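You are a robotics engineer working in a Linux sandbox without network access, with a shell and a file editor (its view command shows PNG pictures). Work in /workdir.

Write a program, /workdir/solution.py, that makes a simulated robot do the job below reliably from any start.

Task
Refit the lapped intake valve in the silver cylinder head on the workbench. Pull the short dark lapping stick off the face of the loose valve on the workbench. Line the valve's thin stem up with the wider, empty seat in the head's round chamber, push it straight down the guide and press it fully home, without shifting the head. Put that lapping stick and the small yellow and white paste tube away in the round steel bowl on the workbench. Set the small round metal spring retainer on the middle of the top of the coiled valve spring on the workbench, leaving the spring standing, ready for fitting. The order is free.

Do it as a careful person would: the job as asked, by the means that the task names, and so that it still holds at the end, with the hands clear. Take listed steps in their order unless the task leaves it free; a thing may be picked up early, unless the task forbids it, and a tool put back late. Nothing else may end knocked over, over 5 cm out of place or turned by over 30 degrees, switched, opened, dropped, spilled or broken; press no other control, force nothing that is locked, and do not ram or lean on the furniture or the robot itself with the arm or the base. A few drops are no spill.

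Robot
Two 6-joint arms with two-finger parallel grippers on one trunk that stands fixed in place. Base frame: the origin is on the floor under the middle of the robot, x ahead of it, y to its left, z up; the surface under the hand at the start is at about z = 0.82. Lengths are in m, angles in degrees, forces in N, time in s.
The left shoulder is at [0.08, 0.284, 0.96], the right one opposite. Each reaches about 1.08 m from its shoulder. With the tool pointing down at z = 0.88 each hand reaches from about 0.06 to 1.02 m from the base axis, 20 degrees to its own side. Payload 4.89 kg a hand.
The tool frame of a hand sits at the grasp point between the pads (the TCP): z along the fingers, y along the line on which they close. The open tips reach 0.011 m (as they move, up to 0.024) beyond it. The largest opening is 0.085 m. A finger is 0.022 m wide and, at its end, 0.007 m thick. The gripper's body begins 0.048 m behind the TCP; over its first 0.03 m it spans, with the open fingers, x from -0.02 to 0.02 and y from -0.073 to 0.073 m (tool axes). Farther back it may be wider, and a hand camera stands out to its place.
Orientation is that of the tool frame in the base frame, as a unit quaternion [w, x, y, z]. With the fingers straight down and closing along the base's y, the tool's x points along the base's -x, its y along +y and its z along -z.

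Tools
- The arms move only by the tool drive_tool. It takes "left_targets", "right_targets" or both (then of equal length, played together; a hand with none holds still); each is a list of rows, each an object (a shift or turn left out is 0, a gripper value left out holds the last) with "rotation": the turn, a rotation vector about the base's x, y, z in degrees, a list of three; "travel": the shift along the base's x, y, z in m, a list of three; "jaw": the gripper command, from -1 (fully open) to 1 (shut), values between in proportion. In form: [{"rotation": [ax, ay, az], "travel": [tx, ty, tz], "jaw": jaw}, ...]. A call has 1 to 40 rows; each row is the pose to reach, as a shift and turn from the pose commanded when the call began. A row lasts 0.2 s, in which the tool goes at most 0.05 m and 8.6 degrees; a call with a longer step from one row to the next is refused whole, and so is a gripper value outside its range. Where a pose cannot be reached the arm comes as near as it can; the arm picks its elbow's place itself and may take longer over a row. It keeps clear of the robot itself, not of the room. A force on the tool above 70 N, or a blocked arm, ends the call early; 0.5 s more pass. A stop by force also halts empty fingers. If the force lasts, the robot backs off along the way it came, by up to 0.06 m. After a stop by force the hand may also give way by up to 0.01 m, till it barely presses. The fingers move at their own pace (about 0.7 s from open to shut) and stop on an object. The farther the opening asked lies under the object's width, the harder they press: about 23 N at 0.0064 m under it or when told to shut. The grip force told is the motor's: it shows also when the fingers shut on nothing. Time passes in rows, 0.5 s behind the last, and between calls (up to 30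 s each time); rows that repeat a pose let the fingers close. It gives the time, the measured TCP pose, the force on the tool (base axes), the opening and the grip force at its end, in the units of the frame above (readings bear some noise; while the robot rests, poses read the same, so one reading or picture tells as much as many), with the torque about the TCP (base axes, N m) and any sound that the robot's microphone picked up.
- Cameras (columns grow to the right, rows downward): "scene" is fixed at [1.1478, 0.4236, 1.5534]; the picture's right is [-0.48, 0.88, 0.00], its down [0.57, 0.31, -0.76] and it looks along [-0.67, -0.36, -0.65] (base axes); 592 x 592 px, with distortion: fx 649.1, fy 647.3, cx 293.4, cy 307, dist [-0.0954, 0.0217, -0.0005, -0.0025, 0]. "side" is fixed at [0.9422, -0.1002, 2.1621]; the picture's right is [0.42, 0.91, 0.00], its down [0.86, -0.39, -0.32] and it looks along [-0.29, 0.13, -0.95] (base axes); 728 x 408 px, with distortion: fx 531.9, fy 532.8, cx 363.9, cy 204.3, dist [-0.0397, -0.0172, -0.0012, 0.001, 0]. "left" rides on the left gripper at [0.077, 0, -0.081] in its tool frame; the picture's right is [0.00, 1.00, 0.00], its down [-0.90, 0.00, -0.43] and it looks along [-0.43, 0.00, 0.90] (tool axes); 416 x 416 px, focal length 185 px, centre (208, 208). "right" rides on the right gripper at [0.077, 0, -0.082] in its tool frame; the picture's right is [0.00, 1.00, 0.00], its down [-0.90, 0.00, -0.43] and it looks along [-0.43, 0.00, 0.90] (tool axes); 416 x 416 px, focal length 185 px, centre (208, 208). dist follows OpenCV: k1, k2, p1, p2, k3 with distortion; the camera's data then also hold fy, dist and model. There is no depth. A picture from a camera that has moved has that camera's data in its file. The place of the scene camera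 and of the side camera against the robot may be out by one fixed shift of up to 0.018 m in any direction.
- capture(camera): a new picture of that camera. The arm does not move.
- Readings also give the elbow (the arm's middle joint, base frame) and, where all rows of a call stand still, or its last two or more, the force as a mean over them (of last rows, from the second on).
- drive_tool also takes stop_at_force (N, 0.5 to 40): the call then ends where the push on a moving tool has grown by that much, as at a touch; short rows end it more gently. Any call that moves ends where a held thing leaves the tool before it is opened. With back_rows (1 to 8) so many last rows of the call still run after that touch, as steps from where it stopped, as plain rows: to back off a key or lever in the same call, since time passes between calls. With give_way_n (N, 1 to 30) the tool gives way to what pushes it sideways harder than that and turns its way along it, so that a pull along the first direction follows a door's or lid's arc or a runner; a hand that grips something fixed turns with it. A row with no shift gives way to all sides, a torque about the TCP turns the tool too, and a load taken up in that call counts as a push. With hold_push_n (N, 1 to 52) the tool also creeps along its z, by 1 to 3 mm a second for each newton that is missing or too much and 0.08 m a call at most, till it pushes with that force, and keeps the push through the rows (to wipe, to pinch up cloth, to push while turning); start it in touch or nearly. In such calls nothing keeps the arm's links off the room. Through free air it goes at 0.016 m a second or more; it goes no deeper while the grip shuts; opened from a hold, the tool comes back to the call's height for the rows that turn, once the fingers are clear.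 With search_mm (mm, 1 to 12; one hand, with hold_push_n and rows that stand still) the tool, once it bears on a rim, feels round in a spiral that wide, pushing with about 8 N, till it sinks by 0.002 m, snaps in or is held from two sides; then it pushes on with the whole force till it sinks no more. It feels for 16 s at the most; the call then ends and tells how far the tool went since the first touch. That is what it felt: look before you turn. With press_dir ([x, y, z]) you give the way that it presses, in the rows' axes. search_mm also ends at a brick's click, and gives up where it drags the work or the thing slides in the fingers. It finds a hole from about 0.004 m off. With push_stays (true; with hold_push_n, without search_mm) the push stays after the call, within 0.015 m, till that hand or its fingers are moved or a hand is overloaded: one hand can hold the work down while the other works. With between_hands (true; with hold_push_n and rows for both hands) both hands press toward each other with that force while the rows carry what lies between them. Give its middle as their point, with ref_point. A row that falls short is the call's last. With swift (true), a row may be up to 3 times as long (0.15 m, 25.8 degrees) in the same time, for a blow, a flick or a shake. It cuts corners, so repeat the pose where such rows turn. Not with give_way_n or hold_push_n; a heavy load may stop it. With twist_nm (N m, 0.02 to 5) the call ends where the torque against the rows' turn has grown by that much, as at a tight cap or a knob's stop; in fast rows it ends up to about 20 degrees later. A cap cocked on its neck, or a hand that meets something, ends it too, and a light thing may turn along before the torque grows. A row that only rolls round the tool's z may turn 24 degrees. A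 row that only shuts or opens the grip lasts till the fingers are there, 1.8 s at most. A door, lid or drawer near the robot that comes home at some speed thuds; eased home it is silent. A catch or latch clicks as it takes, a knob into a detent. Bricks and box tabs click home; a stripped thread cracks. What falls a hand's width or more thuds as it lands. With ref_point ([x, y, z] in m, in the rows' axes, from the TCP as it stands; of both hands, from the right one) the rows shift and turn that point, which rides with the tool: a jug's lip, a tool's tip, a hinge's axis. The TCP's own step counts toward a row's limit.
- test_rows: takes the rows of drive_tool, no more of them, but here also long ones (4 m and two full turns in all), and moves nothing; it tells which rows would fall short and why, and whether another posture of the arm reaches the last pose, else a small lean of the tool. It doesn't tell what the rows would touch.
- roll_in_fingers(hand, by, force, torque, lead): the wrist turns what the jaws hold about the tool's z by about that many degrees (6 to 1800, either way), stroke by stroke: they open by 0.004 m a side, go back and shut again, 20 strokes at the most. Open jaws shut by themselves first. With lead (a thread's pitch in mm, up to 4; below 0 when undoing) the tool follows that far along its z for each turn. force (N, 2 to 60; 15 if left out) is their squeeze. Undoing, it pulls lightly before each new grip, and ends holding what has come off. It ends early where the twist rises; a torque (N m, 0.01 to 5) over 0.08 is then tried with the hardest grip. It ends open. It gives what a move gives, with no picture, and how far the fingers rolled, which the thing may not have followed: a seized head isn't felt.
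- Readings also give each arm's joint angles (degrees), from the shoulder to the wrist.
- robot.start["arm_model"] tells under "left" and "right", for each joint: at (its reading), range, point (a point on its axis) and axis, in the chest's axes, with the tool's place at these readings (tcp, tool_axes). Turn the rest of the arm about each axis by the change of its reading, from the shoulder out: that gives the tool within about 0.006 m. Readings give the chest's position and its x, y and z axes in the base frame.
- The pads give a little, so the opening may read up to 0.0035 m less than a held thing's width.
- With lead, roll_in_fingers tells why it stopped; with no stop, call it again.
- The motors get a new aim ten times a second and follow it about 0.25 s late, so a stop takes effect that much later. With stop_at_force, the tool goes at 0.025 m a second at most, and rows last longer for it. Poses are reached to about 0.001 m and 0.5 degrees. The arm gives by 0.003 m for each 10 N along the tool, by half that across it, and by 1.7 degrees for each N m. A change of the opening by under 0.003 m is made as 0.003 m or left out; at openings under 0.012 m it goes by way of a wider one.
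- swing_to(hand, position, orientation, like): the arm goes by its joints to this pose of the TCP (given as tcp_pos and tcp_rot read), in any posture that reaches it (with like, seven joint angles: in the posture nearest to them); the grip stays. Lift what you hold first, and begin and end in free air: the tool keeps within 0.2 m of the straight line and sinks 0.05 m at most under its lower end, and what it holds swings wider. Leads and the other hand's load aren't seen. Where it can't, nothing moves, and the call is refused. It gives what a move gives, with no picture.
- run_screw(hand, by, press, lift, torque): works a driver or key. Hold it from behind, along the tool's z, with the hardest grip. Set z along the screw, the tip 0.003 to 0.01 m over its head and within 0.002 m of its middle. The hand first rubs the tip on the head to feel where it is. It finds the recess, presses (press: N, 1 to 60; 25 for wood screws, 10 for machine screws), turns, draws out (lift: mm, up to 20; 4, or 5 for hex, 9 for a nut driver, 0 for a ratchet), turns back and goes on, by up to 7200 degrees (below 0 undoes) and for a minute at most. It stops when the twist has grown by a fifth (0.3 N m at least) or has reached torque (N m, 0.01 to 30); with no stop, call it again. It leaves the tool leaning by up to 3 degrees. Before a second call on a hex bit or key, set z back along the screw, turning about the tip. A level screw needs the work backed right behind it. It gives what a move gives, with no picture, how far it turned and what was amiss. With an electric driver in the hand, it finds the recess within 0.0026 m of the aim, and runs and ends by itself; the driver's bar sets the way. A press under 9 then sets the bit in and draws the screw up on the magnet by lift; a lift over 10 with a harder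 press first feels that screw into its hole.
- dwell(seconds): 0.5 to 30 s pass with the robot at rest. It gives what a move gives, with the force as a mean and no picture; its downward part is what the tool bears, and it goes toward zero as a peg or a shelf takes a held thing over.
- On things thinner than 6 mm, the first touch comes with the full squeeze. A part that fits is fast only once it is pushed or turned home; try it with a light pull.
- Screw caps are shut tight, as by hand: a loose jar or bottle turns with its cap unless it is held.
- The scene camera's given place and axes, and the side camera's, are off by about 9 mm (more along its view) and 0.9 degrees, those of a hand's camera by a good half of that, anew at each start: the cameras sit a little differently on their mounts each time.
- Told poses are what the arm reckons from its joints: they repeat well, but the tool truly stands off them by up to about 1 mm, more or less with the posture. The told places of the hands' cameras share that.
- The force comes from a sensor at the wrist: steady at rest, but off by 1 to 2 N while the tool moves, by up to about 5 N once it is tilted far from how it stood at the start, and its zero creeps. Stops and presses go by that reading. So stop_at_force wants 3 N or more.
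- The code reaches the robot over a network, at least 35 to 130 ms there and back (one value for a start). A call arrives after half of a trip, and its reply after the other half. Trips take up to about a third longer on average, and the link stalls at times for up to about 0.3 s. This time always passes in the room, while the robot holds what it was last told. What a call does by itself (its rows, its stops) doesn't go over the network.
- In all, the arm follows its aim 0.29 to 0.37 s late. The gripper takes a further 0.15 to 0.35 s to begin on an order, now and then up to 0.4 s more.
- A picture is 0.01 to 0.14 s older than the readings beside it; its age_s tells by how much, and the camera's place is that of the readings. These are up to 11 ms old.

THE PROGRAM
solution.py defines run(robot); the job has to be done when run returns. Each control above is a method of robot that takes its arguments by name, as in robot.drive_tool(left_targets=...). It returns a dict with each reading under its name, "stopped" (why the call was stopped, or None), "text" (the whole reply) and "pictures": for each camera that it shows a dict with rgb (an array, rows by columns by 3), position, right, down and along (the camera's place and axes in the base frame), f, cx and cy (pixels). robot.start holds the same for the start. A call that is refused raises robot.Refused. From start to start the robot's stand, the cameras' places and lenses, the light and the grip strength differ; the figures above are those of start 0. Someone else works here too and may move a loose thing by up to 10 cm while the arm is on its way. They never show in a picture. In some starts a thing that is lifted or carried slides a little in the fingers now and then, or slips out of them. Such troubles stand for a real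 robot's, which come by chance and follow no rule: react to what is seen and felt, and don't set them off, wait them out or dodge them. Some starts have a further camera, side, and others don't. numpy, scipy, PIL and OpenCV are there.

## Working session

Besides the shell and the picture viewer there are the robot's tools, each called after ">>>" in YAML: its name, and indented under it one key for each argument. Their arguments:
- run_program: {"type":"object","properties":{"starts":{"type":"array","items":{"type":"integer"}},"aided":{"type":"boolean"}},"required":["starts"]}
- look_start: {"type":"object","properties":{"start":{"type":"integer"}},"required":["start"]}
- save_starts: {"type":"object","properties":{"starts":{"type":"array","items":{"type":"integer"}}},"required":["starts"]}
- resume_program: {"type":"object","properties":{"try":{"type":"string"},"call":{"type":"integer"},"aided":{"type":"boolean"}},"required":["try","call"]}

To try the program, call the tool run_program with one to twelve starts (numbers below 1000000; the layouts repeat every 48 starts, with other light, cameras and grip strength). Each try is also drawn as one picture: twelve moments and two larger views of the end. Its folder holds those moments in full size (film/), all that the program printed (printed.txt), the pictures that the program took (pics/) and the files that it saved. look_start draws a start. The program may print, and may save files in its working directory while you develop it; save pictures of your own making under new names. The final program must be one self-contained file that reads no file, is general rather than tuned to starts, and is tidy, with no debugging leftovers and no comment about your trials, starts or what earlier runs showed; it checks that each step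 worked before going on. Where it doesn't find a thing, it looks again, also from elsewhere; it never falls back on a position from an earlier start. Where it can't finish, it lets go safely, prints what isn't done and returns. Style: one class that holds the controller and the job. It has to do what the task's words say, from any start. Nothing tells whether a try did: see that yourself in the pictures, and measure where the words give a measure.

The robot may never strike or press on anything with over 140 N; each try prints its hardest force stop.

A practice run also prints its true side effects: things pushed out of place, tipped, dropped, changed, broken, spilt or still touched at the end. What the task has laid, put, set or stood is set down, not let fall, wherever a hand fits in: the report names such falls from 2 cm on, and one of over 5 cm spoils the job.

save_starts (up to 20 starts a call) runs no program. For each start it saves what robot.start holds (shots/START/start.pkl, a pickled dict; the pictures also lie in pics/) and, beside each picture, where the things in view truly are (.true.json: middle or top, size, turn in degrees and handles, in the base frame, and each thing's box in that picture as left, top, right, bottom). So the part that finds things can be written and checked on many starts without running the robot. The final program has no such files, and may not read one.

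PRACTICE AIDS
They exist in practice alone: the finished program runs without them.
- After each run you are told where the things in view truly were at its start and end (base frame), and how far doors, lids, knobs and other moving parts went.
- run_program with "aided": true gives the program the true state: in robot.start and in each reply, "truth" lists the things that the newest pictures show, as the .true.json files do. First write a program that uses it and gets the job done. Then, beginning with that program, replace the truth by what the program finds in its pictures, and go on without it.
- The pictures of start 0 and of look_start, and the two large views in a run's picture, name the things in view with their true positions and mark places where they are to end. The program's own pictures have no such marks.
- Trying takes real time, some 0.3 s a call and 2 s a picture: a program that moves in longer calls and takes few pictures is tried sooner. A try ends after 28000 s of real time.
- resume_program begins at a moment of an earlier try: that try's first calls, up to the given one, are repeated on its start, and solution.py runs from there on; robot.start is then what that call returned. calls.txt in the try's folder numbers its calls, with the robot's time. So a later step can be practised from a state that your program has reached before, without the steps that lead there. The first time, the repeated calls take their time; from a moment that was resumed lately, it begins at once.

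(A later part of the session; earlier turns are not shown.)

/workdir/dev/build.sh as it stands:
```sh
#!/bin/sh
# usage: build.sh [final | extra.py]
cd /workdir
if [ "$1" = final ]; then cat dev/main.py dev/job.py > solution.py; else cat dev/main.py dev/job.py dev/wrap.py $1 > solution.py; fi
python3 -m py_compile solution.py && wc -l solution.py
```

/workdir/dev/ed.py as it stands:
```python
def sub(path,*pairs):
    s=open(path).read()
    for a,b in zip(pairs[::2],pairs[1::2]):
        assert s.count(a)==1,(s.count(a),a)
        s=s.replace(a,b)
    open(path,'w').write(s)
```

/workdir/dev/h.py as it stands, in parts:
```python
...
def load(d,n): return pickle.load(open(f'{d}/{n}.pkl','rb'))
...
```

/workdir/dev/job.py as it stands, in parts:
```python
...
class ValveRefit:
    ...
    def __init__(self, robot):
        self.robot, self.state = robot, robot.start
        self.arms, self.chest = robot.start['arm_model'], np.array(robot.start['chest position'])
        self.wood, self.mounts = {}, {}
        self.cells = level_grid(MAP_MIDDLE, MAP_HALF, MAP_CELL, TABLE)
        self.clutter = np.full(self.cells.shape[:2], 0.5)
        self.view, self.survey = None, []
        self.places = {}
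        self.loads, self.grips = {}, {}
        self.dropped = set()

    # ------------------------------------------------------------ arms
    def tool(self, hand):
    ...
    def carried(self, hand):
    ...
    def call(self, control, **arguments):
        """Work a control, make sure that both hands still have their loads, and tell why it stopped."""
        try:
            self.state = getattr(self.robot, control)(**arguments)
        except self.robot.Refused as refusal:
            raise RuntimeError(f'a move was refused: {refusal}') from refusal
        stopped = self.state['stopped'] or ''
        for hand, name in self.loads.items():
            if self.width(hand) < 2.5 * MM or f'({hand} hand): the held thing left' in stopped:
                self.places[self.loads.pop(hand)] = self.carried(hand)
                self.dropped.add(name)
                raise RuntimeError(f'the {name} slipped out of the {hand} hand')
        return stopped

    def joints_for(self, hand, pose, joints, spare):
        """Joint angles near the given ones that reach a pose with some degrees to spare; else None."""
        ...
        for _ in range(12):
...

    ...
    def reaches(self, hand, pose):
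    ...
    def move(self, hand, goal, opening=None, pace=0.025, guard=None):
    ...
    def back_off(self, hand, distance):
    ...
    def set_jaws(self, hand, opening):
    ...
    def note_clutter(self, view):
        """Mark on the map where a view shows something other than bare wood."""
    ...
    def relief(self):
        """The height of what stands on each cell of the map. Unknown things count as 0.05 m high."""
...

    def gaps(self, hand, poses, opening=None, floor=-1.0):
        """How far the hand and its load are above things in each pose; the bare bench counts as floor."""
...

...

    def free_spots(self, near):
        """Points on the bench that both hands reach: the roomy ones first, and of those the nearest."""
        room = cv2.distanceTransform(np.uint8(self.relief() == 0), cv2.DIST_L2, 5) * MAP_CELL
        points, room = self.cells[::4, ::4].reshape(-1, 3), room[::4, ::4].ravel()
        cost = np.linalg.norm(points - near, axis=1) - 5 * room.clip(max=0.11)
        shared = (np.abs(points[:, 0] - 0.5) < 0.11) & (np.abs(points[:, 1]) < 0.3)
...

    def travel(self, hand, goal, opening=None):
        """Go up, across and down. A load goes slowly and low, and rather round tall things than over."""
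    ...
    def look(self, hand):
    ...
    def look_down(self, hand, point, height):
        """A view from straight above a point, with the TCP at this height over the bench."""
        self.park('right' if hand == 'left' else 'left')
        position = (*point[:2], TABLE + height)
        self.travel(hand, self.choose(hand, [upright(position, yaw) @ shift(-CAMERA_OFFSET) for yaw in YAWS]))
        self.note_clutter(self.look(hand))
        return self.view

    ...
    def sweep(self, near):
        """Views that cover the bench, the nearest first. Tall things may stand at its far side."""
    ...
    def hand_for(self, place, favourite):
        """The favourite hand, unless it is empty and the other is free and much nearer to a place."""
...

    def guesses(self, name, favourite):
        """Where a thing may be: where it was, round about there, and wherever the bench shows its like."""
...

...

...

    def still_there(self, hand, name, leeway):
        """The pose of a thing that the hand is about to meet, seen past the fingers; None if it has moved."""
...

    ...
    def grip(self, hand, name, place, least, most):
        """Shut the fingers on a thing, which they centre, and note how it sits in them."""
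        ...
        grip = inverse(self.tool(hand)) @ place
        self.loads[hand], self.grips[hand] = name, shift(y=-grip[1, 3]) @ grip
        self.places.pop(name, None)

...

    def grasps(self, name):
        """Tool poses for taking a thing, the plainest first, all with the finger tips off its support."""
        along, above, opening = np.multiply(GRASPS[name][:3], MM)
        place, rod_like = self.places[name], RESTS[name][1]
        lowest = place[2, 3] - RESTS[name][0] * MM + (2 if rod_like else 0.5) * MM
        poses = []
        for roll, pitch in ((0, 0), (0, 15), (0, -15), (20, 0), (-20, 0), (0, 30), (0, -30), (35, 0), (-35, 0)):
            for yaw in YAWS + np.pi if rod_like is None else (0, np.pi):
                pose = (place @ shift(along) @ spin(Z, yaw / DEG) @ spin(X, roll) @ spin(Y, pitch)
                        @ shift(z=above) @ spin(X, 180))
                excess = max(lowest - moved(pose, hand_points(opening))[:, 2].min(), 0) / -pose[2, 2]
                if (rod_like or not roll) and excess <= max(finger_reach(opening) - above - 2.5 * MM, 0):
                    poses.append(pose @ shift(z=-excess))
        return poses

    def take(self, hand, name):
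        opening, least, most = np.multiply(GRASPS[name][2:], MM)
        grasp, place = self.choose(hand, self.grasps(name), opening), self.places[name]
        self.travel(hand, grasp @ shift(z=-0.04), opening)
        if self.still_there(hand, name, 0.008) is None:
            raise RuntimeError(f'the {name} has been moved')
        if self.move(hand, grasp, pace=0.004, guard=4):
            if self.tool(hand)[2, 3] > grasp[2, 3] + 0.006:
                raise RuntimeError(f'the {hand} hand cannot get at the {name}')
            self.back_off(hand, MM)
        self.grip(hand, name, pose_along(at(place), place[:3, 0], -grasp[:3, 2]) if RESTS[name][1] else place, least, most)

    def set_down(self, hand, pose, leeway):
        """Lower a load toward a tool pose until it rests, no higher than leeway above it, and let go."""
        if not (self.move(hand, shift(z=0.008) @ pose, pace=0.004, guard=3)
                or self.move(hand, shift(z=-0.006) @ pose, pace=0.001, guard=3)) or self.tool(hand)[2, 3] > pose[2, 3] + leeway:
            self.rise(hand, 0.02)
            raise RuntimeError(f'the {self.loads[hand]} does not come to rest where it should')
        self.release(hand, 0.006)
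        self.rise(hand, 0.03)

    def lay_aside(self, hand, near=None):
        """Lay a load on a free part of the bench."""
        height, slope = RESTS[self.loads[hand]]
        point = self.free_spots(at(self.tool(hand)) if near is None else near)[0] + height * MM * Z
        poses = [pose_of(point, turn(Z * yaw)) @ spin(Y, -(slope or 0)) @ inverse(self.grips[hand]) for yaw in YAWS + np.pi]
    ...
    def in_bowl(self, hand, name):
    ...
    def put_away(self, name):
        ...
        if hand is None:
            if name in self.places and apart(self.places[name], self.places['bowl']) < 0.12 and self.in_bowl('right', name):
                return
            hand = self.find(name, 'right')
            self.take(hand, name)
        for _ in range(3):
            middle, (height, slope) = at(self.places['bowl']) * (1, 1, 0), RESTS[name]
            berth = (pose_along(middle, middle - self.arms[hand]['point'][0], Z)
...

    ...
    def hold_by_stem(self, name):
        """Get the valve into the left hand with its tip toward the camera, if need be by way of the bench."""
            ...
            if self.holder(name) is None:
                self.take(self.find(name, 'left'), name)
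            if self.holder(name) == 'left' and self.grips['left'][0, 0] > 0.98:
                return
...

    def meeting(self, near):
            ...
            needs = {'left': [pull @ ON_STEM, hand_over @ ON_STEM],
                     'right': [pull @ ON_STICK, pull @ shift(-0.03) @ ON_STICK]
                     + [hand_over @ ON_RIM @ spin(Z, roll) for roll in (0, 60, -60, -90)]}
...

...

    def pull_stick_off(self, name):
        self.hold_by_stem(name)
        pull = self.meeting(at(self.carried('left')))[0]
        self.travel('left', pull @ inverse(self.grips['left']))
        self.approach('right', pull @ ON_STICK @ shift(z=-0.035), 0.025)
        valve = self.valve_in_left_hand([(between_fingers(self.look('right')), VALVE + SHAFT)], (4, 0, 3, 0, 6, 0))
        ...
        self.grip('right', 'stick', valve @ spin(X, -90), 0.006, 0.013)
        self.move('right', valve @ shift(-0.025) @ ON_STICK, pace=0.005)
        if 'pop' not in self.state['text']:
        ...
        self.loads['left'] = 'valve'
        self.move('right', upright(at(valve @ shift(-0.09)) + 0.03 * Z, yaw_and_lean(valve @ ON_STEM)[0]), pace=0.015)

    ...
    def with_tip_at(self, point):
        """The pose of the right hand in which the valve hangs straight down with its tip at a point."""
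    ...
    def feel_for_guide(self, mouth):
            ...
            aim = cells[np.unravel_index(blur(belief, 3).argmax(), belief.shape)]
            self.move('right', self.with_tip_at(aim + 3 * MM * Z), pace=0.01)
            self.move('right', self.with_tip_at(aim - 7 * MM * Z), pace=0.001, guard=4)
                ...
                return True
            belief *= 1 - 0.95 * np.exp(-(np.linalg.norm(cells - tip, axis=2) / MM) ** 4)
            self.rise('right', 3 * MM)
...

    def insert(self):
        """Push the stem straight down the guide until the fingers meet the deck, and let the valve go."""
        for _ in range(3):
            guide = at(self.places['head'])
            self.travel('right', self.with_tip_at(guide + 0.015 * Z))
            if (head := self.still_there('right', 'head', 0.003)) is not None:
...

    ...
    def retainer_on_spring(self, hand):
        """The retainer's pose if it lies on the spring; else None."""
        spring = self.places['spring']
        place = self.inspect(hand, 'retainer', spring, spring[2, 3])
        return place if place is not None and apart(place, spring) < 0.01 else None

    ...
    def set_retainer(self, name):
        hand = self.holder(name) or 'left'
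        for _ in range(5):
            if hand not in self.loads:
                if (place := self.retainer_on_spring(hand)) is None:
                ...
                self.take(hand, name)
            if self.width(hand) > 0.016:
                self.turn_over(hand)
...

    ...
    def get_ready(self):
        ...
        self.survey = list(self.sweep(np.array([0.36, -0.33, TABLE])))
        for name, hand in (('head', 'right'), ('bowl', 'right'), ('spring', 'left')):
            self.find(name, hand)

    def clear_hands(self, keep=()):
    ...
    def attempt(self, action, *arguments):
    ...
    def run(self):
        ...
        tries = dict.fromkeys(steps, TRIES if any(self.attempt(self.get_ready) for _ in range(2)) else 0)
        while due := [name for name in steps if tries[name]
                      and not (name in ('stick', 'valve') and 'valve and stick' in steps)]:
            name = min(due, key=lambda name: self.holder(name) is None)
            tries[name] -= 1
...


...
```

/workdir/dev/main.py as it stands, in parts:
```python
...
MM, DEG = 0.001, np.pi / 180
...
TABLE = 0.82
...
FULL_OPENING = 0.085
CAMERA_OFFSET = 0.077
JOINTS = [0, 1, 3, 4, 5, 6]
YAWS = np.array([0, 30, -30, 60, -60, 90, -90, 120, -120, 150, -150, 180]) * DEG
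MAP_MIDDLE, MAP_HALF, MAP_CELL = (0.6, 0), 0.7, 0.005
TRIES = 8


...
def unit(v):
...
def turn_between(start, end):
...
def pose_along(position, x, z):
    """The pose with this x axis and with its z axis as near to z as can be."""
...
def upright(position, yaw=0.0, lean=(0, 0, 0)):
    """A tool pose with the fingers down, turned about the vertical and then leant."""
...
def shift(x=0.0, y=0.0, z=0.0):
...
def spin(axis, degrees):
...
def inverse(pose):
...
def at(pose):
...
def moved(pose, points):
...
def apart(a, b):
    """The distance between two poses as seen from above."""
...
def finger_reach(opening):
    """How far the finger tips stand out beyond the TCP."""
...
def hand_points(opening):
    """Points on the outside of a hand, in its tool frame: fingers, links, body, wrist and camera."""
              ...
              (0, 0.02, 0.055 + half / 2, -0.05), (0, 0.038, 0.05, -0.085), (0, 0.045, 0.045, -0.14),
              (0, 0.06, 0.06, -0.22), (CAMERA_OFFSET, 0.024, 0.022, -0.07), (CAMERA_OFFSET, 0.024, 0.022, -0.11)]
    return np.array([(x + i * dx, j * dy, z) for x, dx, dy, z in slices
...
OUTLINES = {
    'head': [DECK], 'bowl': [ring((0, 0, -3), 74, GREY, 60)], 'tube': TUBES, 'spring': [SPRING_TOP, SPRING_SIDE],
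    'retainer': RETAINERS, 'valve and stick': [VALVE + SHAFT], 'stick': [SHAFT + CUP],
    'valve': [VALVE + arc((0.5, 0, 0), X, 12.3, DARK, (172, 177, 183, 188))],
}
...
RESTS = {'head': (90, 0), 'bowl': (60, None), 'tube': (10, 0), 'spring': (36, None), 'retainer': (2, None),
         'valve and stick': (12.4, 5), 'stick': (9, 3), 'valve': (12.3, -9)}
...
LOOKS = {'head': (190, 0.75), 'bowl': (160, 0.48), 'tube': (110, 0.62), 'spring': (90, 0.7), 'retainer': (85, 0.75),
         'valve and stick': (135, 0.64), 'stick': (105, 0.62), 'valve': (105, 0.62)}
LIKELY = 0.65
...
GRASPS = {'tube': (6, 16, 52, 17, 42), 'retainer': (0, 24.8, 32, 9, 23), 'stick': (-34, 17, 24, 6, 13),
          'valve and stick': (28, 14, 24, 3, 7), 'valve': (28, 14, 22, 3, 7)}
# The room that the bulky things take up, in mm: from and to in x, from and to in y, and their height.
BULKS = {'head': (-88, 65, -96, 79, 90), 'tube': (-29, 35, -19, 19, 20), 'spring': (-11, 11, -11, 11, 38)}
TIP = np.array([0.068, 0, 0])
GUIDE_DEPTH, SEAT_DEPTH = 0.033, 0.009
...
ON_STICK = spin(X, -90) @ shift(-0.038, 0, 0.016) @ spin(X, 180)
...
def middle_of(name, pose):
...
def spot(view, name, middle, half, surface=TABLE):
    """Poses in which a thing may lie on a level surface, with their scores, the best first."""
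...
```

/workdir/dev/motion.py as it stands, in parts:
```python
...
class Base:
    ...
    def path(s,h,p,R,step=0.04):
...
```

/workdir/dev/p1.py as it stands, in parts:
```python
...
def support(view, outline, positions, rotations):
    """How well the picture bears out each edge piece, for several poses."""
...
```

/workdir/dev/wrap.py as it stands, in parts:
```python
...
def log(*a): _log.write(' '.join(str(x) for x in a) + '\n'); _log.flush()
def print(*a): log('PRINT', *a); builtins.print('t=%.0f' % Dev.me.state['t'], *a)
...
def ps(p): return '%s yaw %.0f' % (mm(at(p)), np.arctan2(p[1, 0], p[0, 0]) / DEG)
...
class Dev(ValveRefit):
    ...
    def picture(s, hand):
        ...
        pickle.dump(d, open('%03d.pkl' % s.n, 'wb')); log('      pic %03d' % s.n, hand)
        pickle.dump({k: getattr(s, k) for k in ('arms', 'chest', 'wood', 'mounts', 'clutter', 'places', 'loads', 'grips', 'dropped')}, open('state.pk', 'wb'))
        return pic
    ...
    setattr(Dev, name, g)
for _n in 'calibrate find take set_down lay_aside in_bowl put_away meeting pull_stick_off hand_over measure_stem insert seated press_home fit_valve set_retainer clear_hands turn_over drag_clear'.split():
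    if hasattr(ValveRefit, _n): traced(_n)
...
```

View /workdir/runs/013_start18/film.png

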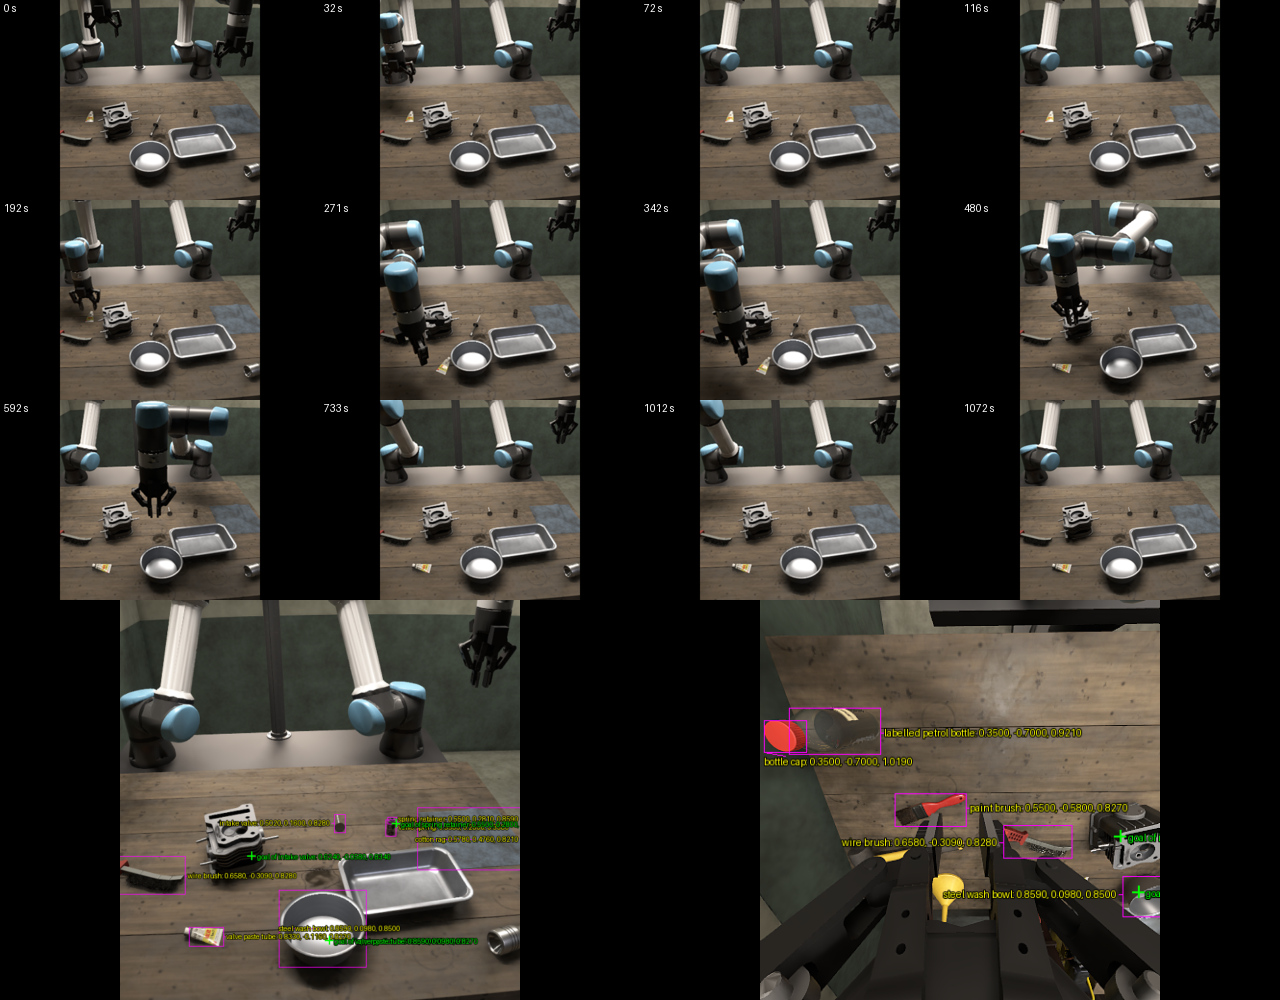

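```bash
cd /workdir && cat dev/mont.py; cat dev/t11.py; cat dev/h.py; python3 - <<'E'
import pickle,cv2,numpy as np
ims=[]
for n in (10,12,16,21,30,28):
    d=pickle.load(open('runs/013_start18/%03d.pkl'%n,'rb'))
    ims.append(cv2.resize(d['rgb'][:300],None,fx=1.3,fy=1.3,interpolation=cv2.INTER_CUBIC))
im=np.vstack([np.hstack(ims[:3]),np.hstack(ims[3:])])
cv2.imwrite('pics/a.png',im[...,::-1])
E
```

```text
import sys,pickle,cv2,numpy as np
# usage: mont.py dir scale cols names...
d=sys.argv[1]; sc=float(sys.argv[2]); cols=int(sys.argv[3]); ims=[]
for n in sys.argv[4:]:
    crop=None
    if ':' in n: n,c=n.split(':'); crop=[int(v) for v in c.split(',')]
    im=pickle.load(open(f'{d}/{n}.pkl','rb'))['rgb'][...,::-1].copy()
    if crop: im=im[crop[1]:crop[3],crop[0]:crop[2]]
    im=cv2.resize(im,None,fx=sc,fy=sc,interpolation=cv2.INTER_CUBIC)
    cv2.putText(im,n,(5,15),0,0.5,(0,255,255),1); ims.append(im)
H=max(i.shape[0] for i in ims); W=max(i.shape[1] for i in ims)
ims=[cv2.copyMakeBorder(i,0,H-i.shape[0],0,W-i.shape[1],0) for i in ims]
while len(ims)%cols: ims.append(ims[0]*0)
cv2.imwrite('pics/a.png',np.vstack([np.hstack(ims[i:i+cols]) for i in range(0,len(ims),cols)]))
exec(open('dev/h.py').read())
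def P(f):
    p=pickle.load(open('runs/'+f+'.pkl','rb')); v=remounted(make_view(p,p['state'][p['cam']+'_width'],p['wood']),p['mount']); v['p']=p; return v
if __name__=='__main__':
  for f in('012_start6/022','012_start2/022','012_start6/027','012_start2/027','012_start4/027','012_start8/029','012_start6/120','012_start2/092','012_start8/092'):
    v=P(f); b=v['p']['truth']['steel wash bowl']['centre']
    print(f,[(n,['%.2f %s'%(s,(middle_of(n,p)-b)[:2]*1e3) for p,s in spot(v,n,b,0.06,TABLE+0.003)[:2]]) for n in('tube','stick')])
  for k in list(range(9,21))+[24]:
    v=P('012_start6/%03d'%k); print(k,['%.2f'%s for p,s in spot(v,'tube',at(v['pose']),0.17)[:3]],end=' ')
import sys,glob,time,pickle,os
exec(open('dev/main.py').read())
np.set_printoptions(precision=1,suppress=True,linewidth=200)
C=pickle.load(open('dev/cal.pkl','rb')); DS=sorted(glob.glob('runs/009*')+glob.glob('runs/010*')); _w={}
def load(d,n): return pickle.load(open(f'{d}/{n}.pkl','rb'))
def has(d,n): return os.path.exists(f'{d}/{n}.pkl')
def V(d,n):
    p=load(d,n); h=p['cam']; dd='runs/010_start9' if d.startswith('runs/011') else d
    if 'wood' in p: v=remounted(make_view(p,p['state'][h+'_width'],p['wood']),p['mount'])
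    else:
        if (dd,h) not in _w: _w[dd,h]=np.median(np.concatenate([load(dd,f'cal_{h}_{i}')['rgb'][20:200,100:316].reshape(-1,3) for i in range(4)]),0)
        v=remounted(make_view(p,p['state'][h+'_width'],_w[dd,h]),C[dd,h][:6])
    v['p']=p; return v
def truth(v,name):
    T=v['p']['truth']; c=lambda n:np.array(T[n].get('centre',T[n].get('top')))
    if name in('valve and stick','valve','stick'):
        a=unit(c('intake valve')-c('lapping stick')); return pose_along(c('intake valve')-a*0.034,a,Z)
    if name=='tube': return pose_along(c('valve paste tube'),c('tube cap')-c('valve paste tube'),Z)
    if name=='head': return pose_of(c('cylinder head')+[0.009,0.011,0.045],turn(Z*15*DEG))
    if name=='bowl': return pose_of(c('steel wash bowl')+Z*0.03)
    if name=='retainer': return pose_of(c('spring retainer')-Z*0.001)
    return pose_of(c('valve spring')+Z*0.018)
def tool(v,h):
    s=v['p']['state']; return pose_of(s[h+'_tcp_pos'],Rotation.from_quat(np.roll(s[h+'_tcp_rot'],-1)).as_matrix())
def draw(v,o,pose,half=60,sc=4):
    o=np.array(o); pts,nor=trace(o,at(pose)[None],pose[None,:3,:3],at(v['pose'])); uv=project(v,pts[0]); c=uv.mean(0)
    M=np.array([[sc,0,(half-c[0])*sc],[0,sc,(half-c[1])*sc]]); im=cv2.warpAffine(v['p']['rgb'][...,::-1],M,(int(2*half*sc),)*2,flags=cv2.INTER_CUBIC)
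    for q,e in zip((uv-c+half)*sc,o):
        k=match(v,e[None],at(pose)[None],pose[None,:3,:3])[0]; cv2.circle(im,tuple(np.round(q).astype(int).tolist()),1,(0,255,0) if k>0.4 else (0,255,255) if k>0.1 else (0,0,255),-1)
    return im
def sheet(ims,cols):
    ims=list(ims)
    while len(ims)%cols: ims.append(ims[0]*0)
    cv2.imwrite('pics/a.png',np.vstack([np.hstack(ims[i:i+cols]) for i in range(0,len(ims),cols)]))
```

View /workdir/pics/a.png

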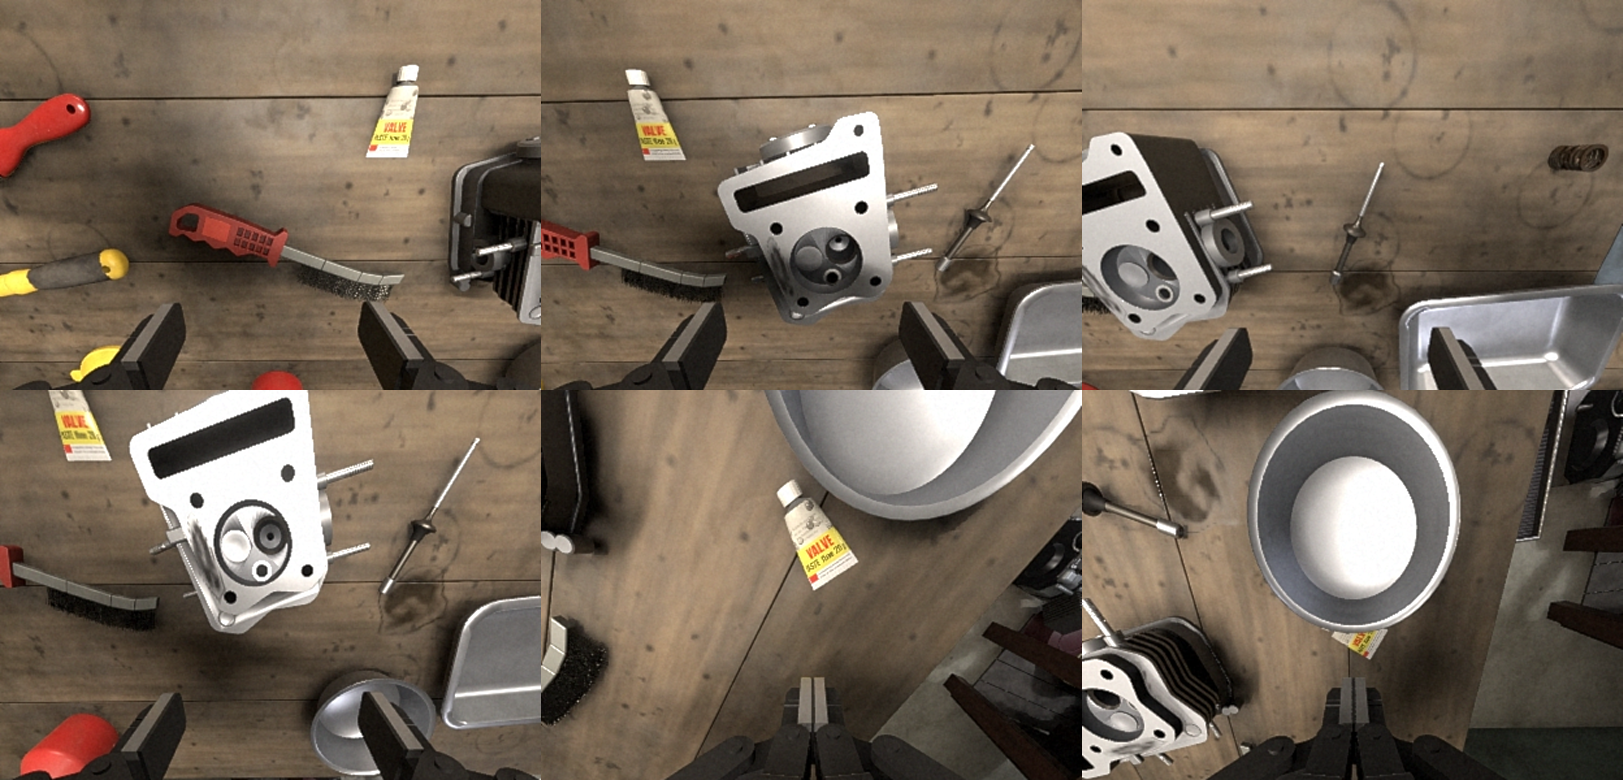

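```bash
cd /workdir && cp dev/job.py dev/job_v1.py && cp dev/main.py dev/main_v1.py && python3 - <<'E'
import sys; sys.path.insert(0,'dev')
from ed import sub
sub('dev/main.py',
"TRIES = 8\n","TRIES = 12\n",
"""BULKS = {'head': (-88, 65, -96, 79, 90), 'tube': (-29, 35, -19, 19, 20), 'spring': (-11, 11, -11, 11, 38)}
""","""BULKS = {'head': (-88, 65, -96, 79, 90), 'tube': (-29, 35, -19, 19, 0), 'spring': (-11, 11, -11, 11, 38)}
DECK_MIDDLE, DECK_HALF = (-0.015, -0.015), 0.055
PITCHES = (0, 15, -15, 30, -30, 45, -45)
""",
"CAMERA_OFFSET = 0.077\n","CAMERA = np.array([0.077, 0, -0.081])\n",
"(0, 0.06, 0.06, -0.22), (CAMERA_OFFSET, 0.024, 0.022, -0.07), (CAMERA_OFFSET, 0.024, 0.022, -0.11)]",
"(0, 0.06, 0.06, -0.22), (CAMERA[0], 0.024, 0.022, -0.07), (CAMERA[0], 0.024, 0.022, -0.11)]",
)
J='dev/job.py'
s=open(J).read()
def between(a,b):
    i=s.index(a); j=s.index(b,i); return s[i:j]
sub(J,
"        self.dropped = set()\n","        self.stuck_together = True\n        self.failed_pinches = []\n",
"""        stopped = self.state['stopped'] or ''
""","""        if 'pop' in self.state['text']:
            self.note_parting()
        stopped = self.state['stopped'] or ''
""",
"                self.dropped.add(name)\n","",
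"""    def joints_for(""","""    def note_parting(self):
        self.stuck_together = False
        self.loads = {hand: 'valve' if name == 'valve and stick' else name for hand, name in self.loads.items()}

    def joints_for(""",
between("    def gaps(","    def free_spots("),
'''    def depths(self):
        """How far each cell of the map lies inside the ground plan of things; below 0 where it is free."""
        taken = np.uint8(self.relief() > 0)
        return (cv2.distanceTransform(taken, cv2.DIST_L2, 5) - cv2.distanceTransform(1 - taken, cv2.DIST_L2, 5)) * MAP_CELL

    def cells_under(self, points):
        index = np.round((points - self.cells[0, 0])[..., :2] / MAP_CELL).astype(int).clip(0, len(self.cells) - 1)
        return index[..., 0], index[..., 1]

    def gaps(self, hand, poses, opening=None, floor=-1.0):
        """How far the hand and its load are above things in each pose; the bare bench counts as floor."""
        points = hand_points(self.width(hand) if opening is None else opening)
        if hand in self.loads:
            outline = np.array(OUTLINES[self.loads[hand]][0])
            rims = [outline[:, :3] + outline[:, 6:7] * np.cross(outline[:, 3:6], side) for side in (Y, -Y, Z, -Z)]
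            points = np.vstack([points, moved(self.grips[hand], np.vstack(rims))])
        points = np.array([moved(pose, points) for pose in poses])
        heights = self.relief()[self.cells_under(points)]
        return (points[..., 2] - TABLE - np.where(heights > 0, heights, floor)).min(1)

    def leeways(self, poses, opening):
        """The room that an empty hand has on its way into each pose, where things may overhang a little."""
        points = np.vstack([hand_points(opening) - back * Z for back in np.arange(5) * 0.015])
        points = np.array([moved(pose, points) for pose in poses])
        cells, z = self.cells_under(points), points[..., 2] - TABLE
        beside = 0.4 * (0.05 - z).clip(0) - self.depths()[cells]
        return np.maximum(beside, np.where(beside < 0, z - self.relief()[cells], 0)).min(1)

    def best(self, hand, poses, room):
        """The index of the first pose within reach that has enough room or, if none has, of the roomiest."""
        for index in np.argsort(-np.round(room, 3).clip(max=4 * MM), kind='stable'):
            if self.reaches(hand, poses[index]):
                return index
        raise RuntimeError(f'a place is out of the {hand} hand\\'s reach')

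    def choose(self, hand, poses, opening=None):
        return poses[self.best(hand, poses, self.gaps(hand, poses, opening))]

    def open_ground(self, near, room):
        """The nearest point on the bench with this much room round it."""
        points = self.cells[self.depths() < -room]
        return points[np.linalg.norm(points - near, axis=1).argmin()]

''',
"""        room = cv2.distanceTransform(np.uint8(self.relief() == 0), cv2.DIST_L2, 5) * MAP_CELL
        points, room = self.cells[::4, ::4].reshape(-1, 3), room[::4, ::4].ravel()
""","""        points, room = self.cells[::4, ::4].reshape(-1, 3), -self.depths()[::4, ::4].ravel()
""",
between("        position = (*point[:2], TABLE + height)","        self.note_clutter(self.look(hand))"),
'''        eye = (*point[:2], TABLE + height - CAMERA[2])
        outward = unit(np.cross(point - self.arms[hand]['point'][0], Z))
        poses = [upright(eye, yaw, outward * lean * DEG) @ shift(*-CAMERA) for lean in (0, 15, 30) for yaw in YAWS]
        self.travel(hand, self.choose(hand, [pose for pose in poses if pose[2, 0] < 0.15]))
''',
between("    def guesses(","    def still_there("),
'''    def surface_under(self, name, place):
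        """The height of what a thing lies on at this place: the head's deck or the bench."""
        head = self.places.get('head')
        if name == 'head' or head is None:
            return TABLE
        on_deck = np.abs(moved(inverse(head), middle_of(name, place))[:2] - DECK_MIDDLE).max() < DECK_HALF
        return head[2, 3] if on_deck else TABLE

    def guesses(self, name, favourite):
        """Where a thing may be: where it was, round about there, and wherever the bench shows its like."""
        def sightings(views):
            found = [sighting for view in views for sighting in spot(view, name, at(view['pose']) + 0.02 * X, 0.17)]
            return [pose for pose, score in sorted(found, key=lambda sighting: -sighting[1])[:3]
                    if score > LIKELY * LOOKS[name][1]]

        last = self.places.get(name)
        if last is None:
            yield from sightings(self.survey)
        else:
            yield last
            yield from sightings([self.look_down(self.hand_for(last, favourite), at(last), 0.22)])
            if name in GRASPS and 'head' in self.places and apart(last, self.places['head']) < 0.15:
                yield self.places['head'] @ shift(*DECK_MIDDLE) @ shift(*-middle_of(name, np.eye(4)))
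        for view in self.sweep(self.cells.mean((0, 1)) if last is None else at(last)):
            yield from sightings([view])

    def inspect(self, hand, name, place, surface):
        """The exact pose of a thing that is near this place, seen from above; else None.

        The camera stands aside where something may overhang the thing.
        """
        height, sure = LOOKS[name]
        for _ in range(4):
            middle = eye = middle_of(name, place)
            if name in GRASPS and surface == TABLE and self.relief()[self.cells_under(self.open_ground(middle, -1))] > 0:
                eye = self.open_ground(middle, 0.06)
            view = self.look_down(hand, eye, height * MM + (surface - TABLE) * (surface > TABLE + 0.05))
            place, score = next(iter(spot(view, name, middle, 0.07, surface)), (None, 0))
            if score < LIKELY * sure:
                return None
            if np.linalg.norm((middle_of(name, place) - middle)[:2]) < 0.012:
                return place if score > sure else None
        return None

    def find(self, name, favourite):
        """Note where a thing is, and tell which hand has seen it from close by."""
        for guess in self.guesses(name, favourite):
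            hand = self.hand_for(guess, favourite)
            if (place := self.inspect(hand, name, guess, self.surface_under(name, guess))) is not None:
                self.places[name] = place
                return hand
        raise RuntimeError(f'the {name} was not found')

''',
"shift(y=-grip[1, 3]) @ grip","shift(y=-middle_of(name, grip)[1]) @ grip",
between("    def grasps(","    def set_down("),
'''    def grasps(self, name):
        """Tool poses for taking a thing properly, the plainest first, all with the finger tips off its support."""
        along, above, opening = np.multiply(GRASPS[name][:3], MM)
        place, slope = self.places[name], RESTS[name][1]
        lowest = place[2, 3] - RESTS[name][0] * MM + (2 if slope else 0.5) * MM
        poses = []
        for pitch, yaw in itertools.product(PITCHES, YAWS + np.pi if slope is None else (0, np.pi)):
            pose = place @ shift(along) @ spin(Z, yaw / DEG) @ spin(Y, pitch) @ shift(z=above) @ spin(X, 180)
            excess = max(lowest - moved(pose, hand_points(opening))[:, 2].min(), 0) / -pose[2, 2]
            if excess <= max(finger_reach(opening) - above - 2.5 * MM, 0):
                poses.append(pose @ shift(z=-excess))
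        return poses

    def pinches(self, name):
        """Ways to get hold of a thing anyhow, across it or end to end: pairs of a tool pose and a width."""
        place, outline = self.places[name], np.array(OUTLINES[name][0])
        along, breadth = outline[:, 0], 2 * (np.abs(outline[:, 1]) + outline[:, 6])
        middle, length = (along.min() + along.max()) / 2, np.ptp(along)
        holds = [(x, yaw, breadth[np.abs(along - x) < 0.012].max())
                 for x in middle + np.multiply((0, 0.2, -0.2, 0.42, -0.42), length)
                 for yaw in (YAWS if RESTS[name][1] is None else (0, np.pi))]
        holds += [(middle, yaw * DEG, length) for yaw in (90, -90) if 0 < length < FULL_OPENING - 0.012]
        floor = place[2, 3] - RESTS[name][0] * MM + MM
        for pitch, (x, yaw, width) in itertools.product(PITCHES, holds):
            pose = upright(moved(place, x * X), np.arctan2(place[1, 0], place[0, 0]) + yaw) @ spin(Y, pitch)
            pose = pose @ shift(-0.007 * pitch / 45, 0, -finger_reach(width))
            heights = moved(pose, hand_points(width))
            lowest = moved(inverse(pose), heights[heights[:, 2].argmin()])
            if lowest[2] > 0:
                yield shift(z=floor - heights[:, 2].min()) @ pose, width

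    def take(self, hand, name, grasp):
        opening, least, most = np.multiply(GRASPS[name][2:], MM)
        place = self.places[name]
        self.travel(hand, grasp @ shift(z=-0.04), opening)
        if self.still_there(hand, name, 0.008) is None:
            raise RuntimeError(f'the {name} has been moved')
        if self.move(hand, grasp, pace=0.004, guard=4):
            if self.tool(hand)[2, 3] > grasp[2, 3] + 0.006:
                self.failed_pinches.append(grasp)
                raise RuntimeError(f'the {hand} hand cannot get at the {name}')
            self.back_off(hand, MM)
        if RESTS[name][1]:
            place = pose_along(at(place), place[:3, 0], -grasp[:3, 2])
        self.grip(hand, name, place, least, most)

    def untried(self, pose):
        return not any(apart(pose, other) < 0.006 and np.linalg.norm(turn_between(pose, other)) < 10 * DEG
                       for other in self.failed_pinches)

    def fetch_out(self, hand, name):
        """Pinch a thing that lies awkwardly, draw it clear and lay it on a free part of the bench."""
        place = self.places[name]
        poses, widths = zip(*(pinch for pinch in self.pinches(name) if self.untried(pinch[0])))
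        openings = np.add(widths, 0.016).clip(max=FULL_OPENING)
        room = np.zeros(len(poses))
        for opening in set(openings):
            room[openings == opening] = self.leeways(np.array(poses)[openings == opening], opening)
        index = self.best(hand, poses, room)
        pinch, opening = poses[index], openings[index]
        self.failed_pinches.append(pinch)
        befores = [pinch @ shift(z=-back) for back in (0.04, 0.06, 0.08, 0.1, 0.13)]
        before = self.choose(hand, befores, opening)
        self.travel(hand, before, opening)
        if self.move(hand, pinch, pace=0.003, guard=3):
            self.back_off(hand, MM)
        try:
            if self.tool(hand)[2, 3] > pinch[2, 3] + 0.008:
                raise RuntimeError(f'the {hand} hand cannot get at the {name}')
            self.grip(hand, name, place, 0.003, opening)
        except RuntimeError:
            self.move(hand, before, pace=0.01)
            raise
        if self.surface_under(name, place) == TABLE:
            middle = middle_of(name, place)
            way = (self.open_ground(middle, 0.04) - middle) * (1, 1, 0)
            self.move(hand, shift(*way + 0.004 * Z) @ self.tool(hand), pace=0.004, guard=5)
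        self.lay_aside(hand)

    def pick_up(self, name, favourite):
        """Find a thing and take it properly, and tell with which hand."""
        opening = GRASPS[name][2] * MM
        for _ in range(3):
            hand = self.find(name, favourite)
            poses = [pose for pose in self.grasps(name) if self.untried(pose)]
            if poses and self.surface_under(name, self.places[name]) == TABLE:
                grasp = self.choose(hand, poses, opening)
                if self.gaps(hand, [grasp], opening)[0] > 0:
                    self.take(hand, name, grasp)
                    return hand
            self.fetch_out(hand, name)
        raise RuntimeError(f'the {name} cannot be got clear of other things')

''',
"""            if name in self.places and apart(self.places[name], self.places['bowl']) < 0.12 and self.in_bowl('right', name):
                return
            hand = self.find(name, 'right')
            self.take(hand, name)
""","""            if name in self.places and apart(self.places[name], self.known('bowl')) < 0.12 and self.in_bowl('right', name):
                return
            hand = self.pick_up(name, 'right')
""",
"middle, (height, slope) = at(self.places['bowl'])","middle, (height, slope) = at(self.known('bowl'))",
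"                self.take(self.find(name, 'left'), name)\n","                self.pick_up(name, 'left')\n",
"""    def still_there(""","""    def known(self, name):
        if name not in self.places:
            self.find(name, next(iter(self.loads), 'right'))
        return self.places[name]

    def still_there(""",
"""    def pull_stick_off(self, name):
        self.hold_by_stem(name)
""","""    def pull_stick_off(self, name):
        if not self.stuck_together:
            return
        self.hold_by_stem(name)
""",
between("        self.move('right', valve @ shift(-0.025) @ ON_STICK, pace=0.005)","        self.move('right', upright(at(valve @ shift(-0.09))"),
'''        try:
            self.move('right', valve @ shift(-0.05) @ ON_STICK, pace=0.005)
        except RuntimeError:
            if self.stuck_together and self.loads == {'right': 'stick'}:
                self.loads['right'] = name
            raise
        self.note_parting()
''',
"pull @ shift(-0.03) @ ON_STICK]","pull @ shift(-0.05) @ ON_STICK]",
"self.with_tip_at(aim + 3 * MM * Z), pace=0.01)","self.with_tip_at(aim + 5 * MM * Z), pace=0.01)",
"np.linalg.norm(cells - tip, axis=2) / MM","np.linalg.norm((cells - tip)[..., :2], axis=2) / MM",
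"guide = at(self.places['head'])\n","guide = at(self.known('head'))\n",
"        spring = self.places['spring']\n","        spring = self.known('spring')\n",
between("        for _ in range(5):\n            if hand not in self.loads:","            if self.width(hand) > 0.016"),
'''        for _ in range(6):
            if hand not in self.loads:
                if (place := self.retainer_on_spring(hand)) is None:
                    self.find('spring', hand)
                    hand = self.pick_up(name, hand)
                elif apart(place, self.places['spring']) < 1.5 * MM:
                    return
                else:
                    self.places[name] = place
                    self.take(hand, name, self.choose(hand, self.grasps(name)))
''',
"""'left')):
            self.find(name, hand)
""","""'left')):
            self.attempt(self.find, name, hand)
""",
"""        while due := [name for name in steps if tries[name]
                      and not (name in ('stick', 'valve') and 'valve and stick' in steps)]:
""","""        while due := [name for name in steps if tries[name] and not (self.stuck_together and name in ('stick', 'valve'))]:
""",
)
sub(J,"self.relief()[self.cells_under(self.open_ground(middle, -1))] > 0:","self.overhung(middle):",
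"""    def open_ground(""","""    def overhung(self, point):
        \"\"\"Whether the bowl or the head stands close by a point on the bench.\"\"\"
        near = np.linalg.norm(self.cells[..., :2] - point[:2], axis=2) < 0.015
        return self.relief()[near].max(initial=0) > 0.055

    def open_ground(""")
sub('dev/wrap.py',"'grips', 'dropped')}","'grips', 'stuck_together')}","drag_clear","fetch_out pick_up")
E
grep -n "\.reaches\|dropped" dev/job.py | head; python3 - <<'E'
exec(open('/workdir/dev/main.py').read())
T=upright((0,0,0),0)@spin(Y,30); print(T[:3,:3]); P=moved(T,hand_points(0.02)); print(hand_points(0.02)[P[:,2].argmin()])
T=upright((0,0,0),0)@spin(Y,-45); P=moved(T,hand_points(0.02)); print(hand_points(0.02)[P[:,2].argmin()])
print(upright((0,0,0),0,unit(np.cross(X,Z))*0.3)[:3,:3])
E
```

```text
185:            if self.reaches(hand, poses[index]):
499:            pose = self.choose(hand, [pose for pose in poses if self.reaches(hand, shift(z=0.075) @ pose)] or poses)
530:            if all(self.gaps(hand, poses, 0.04).min() > 0.01 and all(self.reaches(hand, pose) for pose in poses)
[[-0.8660254  0.        -0.5      ]
 [ 0.         1.         0.       ]
 [ 0.5        0.        -0.8660254]]
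[-0.011      -0.017       0.02378028]
[ 0.011      -0.017       0.02378028]
[[-0.95533649  0.          0.29552021]
 [ 0.          1.          0.        ]
 [-0.29552021  0.         -0.95533649]]
```

```bash
cd /workdir && python3 - <<'E'
import sys; sys.path.insert(0,'dev')
from ed import sub
sub('dev/job.py',"pose @ shift(-0.007 * pitch / 45","pose @ shift(0.007 * pitch / 45",
"if pose[2, 0] < 0.15]","if abs(pose[2, 0]) < 0.15]",
"height * MM + (surface - TABLE) * (surface > TABLE + 0.05))","height * MM + surface - TABLE)")
E
cat > dev/inj.py <<'E'

# ---- practice only: let things go on purpose to exercise the recovery
import os
RNG = np.random.default_rng(int.from_bytes(os.urandom(4), 'little'))
SCEN = RNG.choice(SCENARIOS)
WHAT = SCEN.split('_')[0]
builtins.print('scenario', SCEN); log('scenario', SCEN)
_follow = Dev.follow
Dev.left_to_drop = 1
def stack(): 
    out = []; f = sys._getframe(1)
    while f: out.append(f.f_code.co_name); f = f.f_back
    return out
def where(s, hand, poses):
    name = s.loads.get(hand); st = stack()
    if name != WHAT or not s.left_to_drop or poses is None: return None
    mid = np.array([middle_of(name, p @ s.grips[hand]) for p in poses])
    if SCEN.endswith('_bowl') and 'put_away' in st:
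        d = np.linalg.norm((mid - at(s.places['bowl']))[:, :2], axis=1); k = np.where(d < RNG.uniform(0.08, 0.11))[0]
        return k[0] if len(k) else None
    if SCEN == 'valve_way' and 'insert' in st and np.linalg.norm((mid[0] - mid[-1])[:2]) > 0.04: return RNG.integers(len(poses) // 4, len(poses))
    if SCEN == 'valve_port' and 'feel_for_guide' in st and len(poses) > 2: return RNG.integers(0, len(poses) - 1)
    if SCEN == 'retainer_way' and 'set_retainer' in st and np.linalg.norm((mid[0] - mid[-1])[:2]) > 0.02: return RNG.integers(len(poses) // 3, len(poses))
def follow(s, hand, poses, opening=None, guard=None):
    k = where(s, hand, poses)
    if k is None: return _follow(s, hand, poses, opening, guard)
    s.left_to_drop -= 1
    _follow(s, hand, poses[:k + 1], opening, guard)
    if SCEN == 'valve_port': _follow(s, hand, [shift(*RNG.normal(size=2) * 0.003) @ s.tool(hand)])
    log('INJECT', ps(s.carried(hand)))
    name = s.loads.pop(hand); s.places[name] = s.carried(hand); T = s.tool(hand)
    s.set_jaws(hand, s.width(hand) + 0.02)
    raise RuntimeError('injected drop of the ' + name)
Dev.follow = follow
NEED = {'tube': ['tube'], 'stick': ['valve and stick', 'stick'], 'valve': ['valve and stick', 'stick', 'valve'], 'retainer': ['retainer']}[WHAT]
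def only(fn):
    f = getattr(Dev, fn)
    setattr(Dev, fn, lambda s, name: f(s, name) if name in NEED else s.__setattr__('stuck_together', s.stuck_together and name != 'valve and stick'))
for _n in ('put_away', 'pull_stick_off', 'fit_valve', 'set_retainer'): only(_n)
TRIES = 4
E
cat > dev/inj.sh <<'E'
#!/bin/sh
cd /workdir; (echo "SCENARIOS = '$*'.split()"; cat dev/inj.py) > /tmp/inj_extra.py; dev/build.sh /tmp/inj_extra.py; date
E
chmod +x dev/inj.sh; dev/inj.sh tube_bowl stick_bowl valve_way valve_way valve_port retainer_way
```

```text
1273 solution.py
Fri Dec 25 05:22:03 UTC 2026
```

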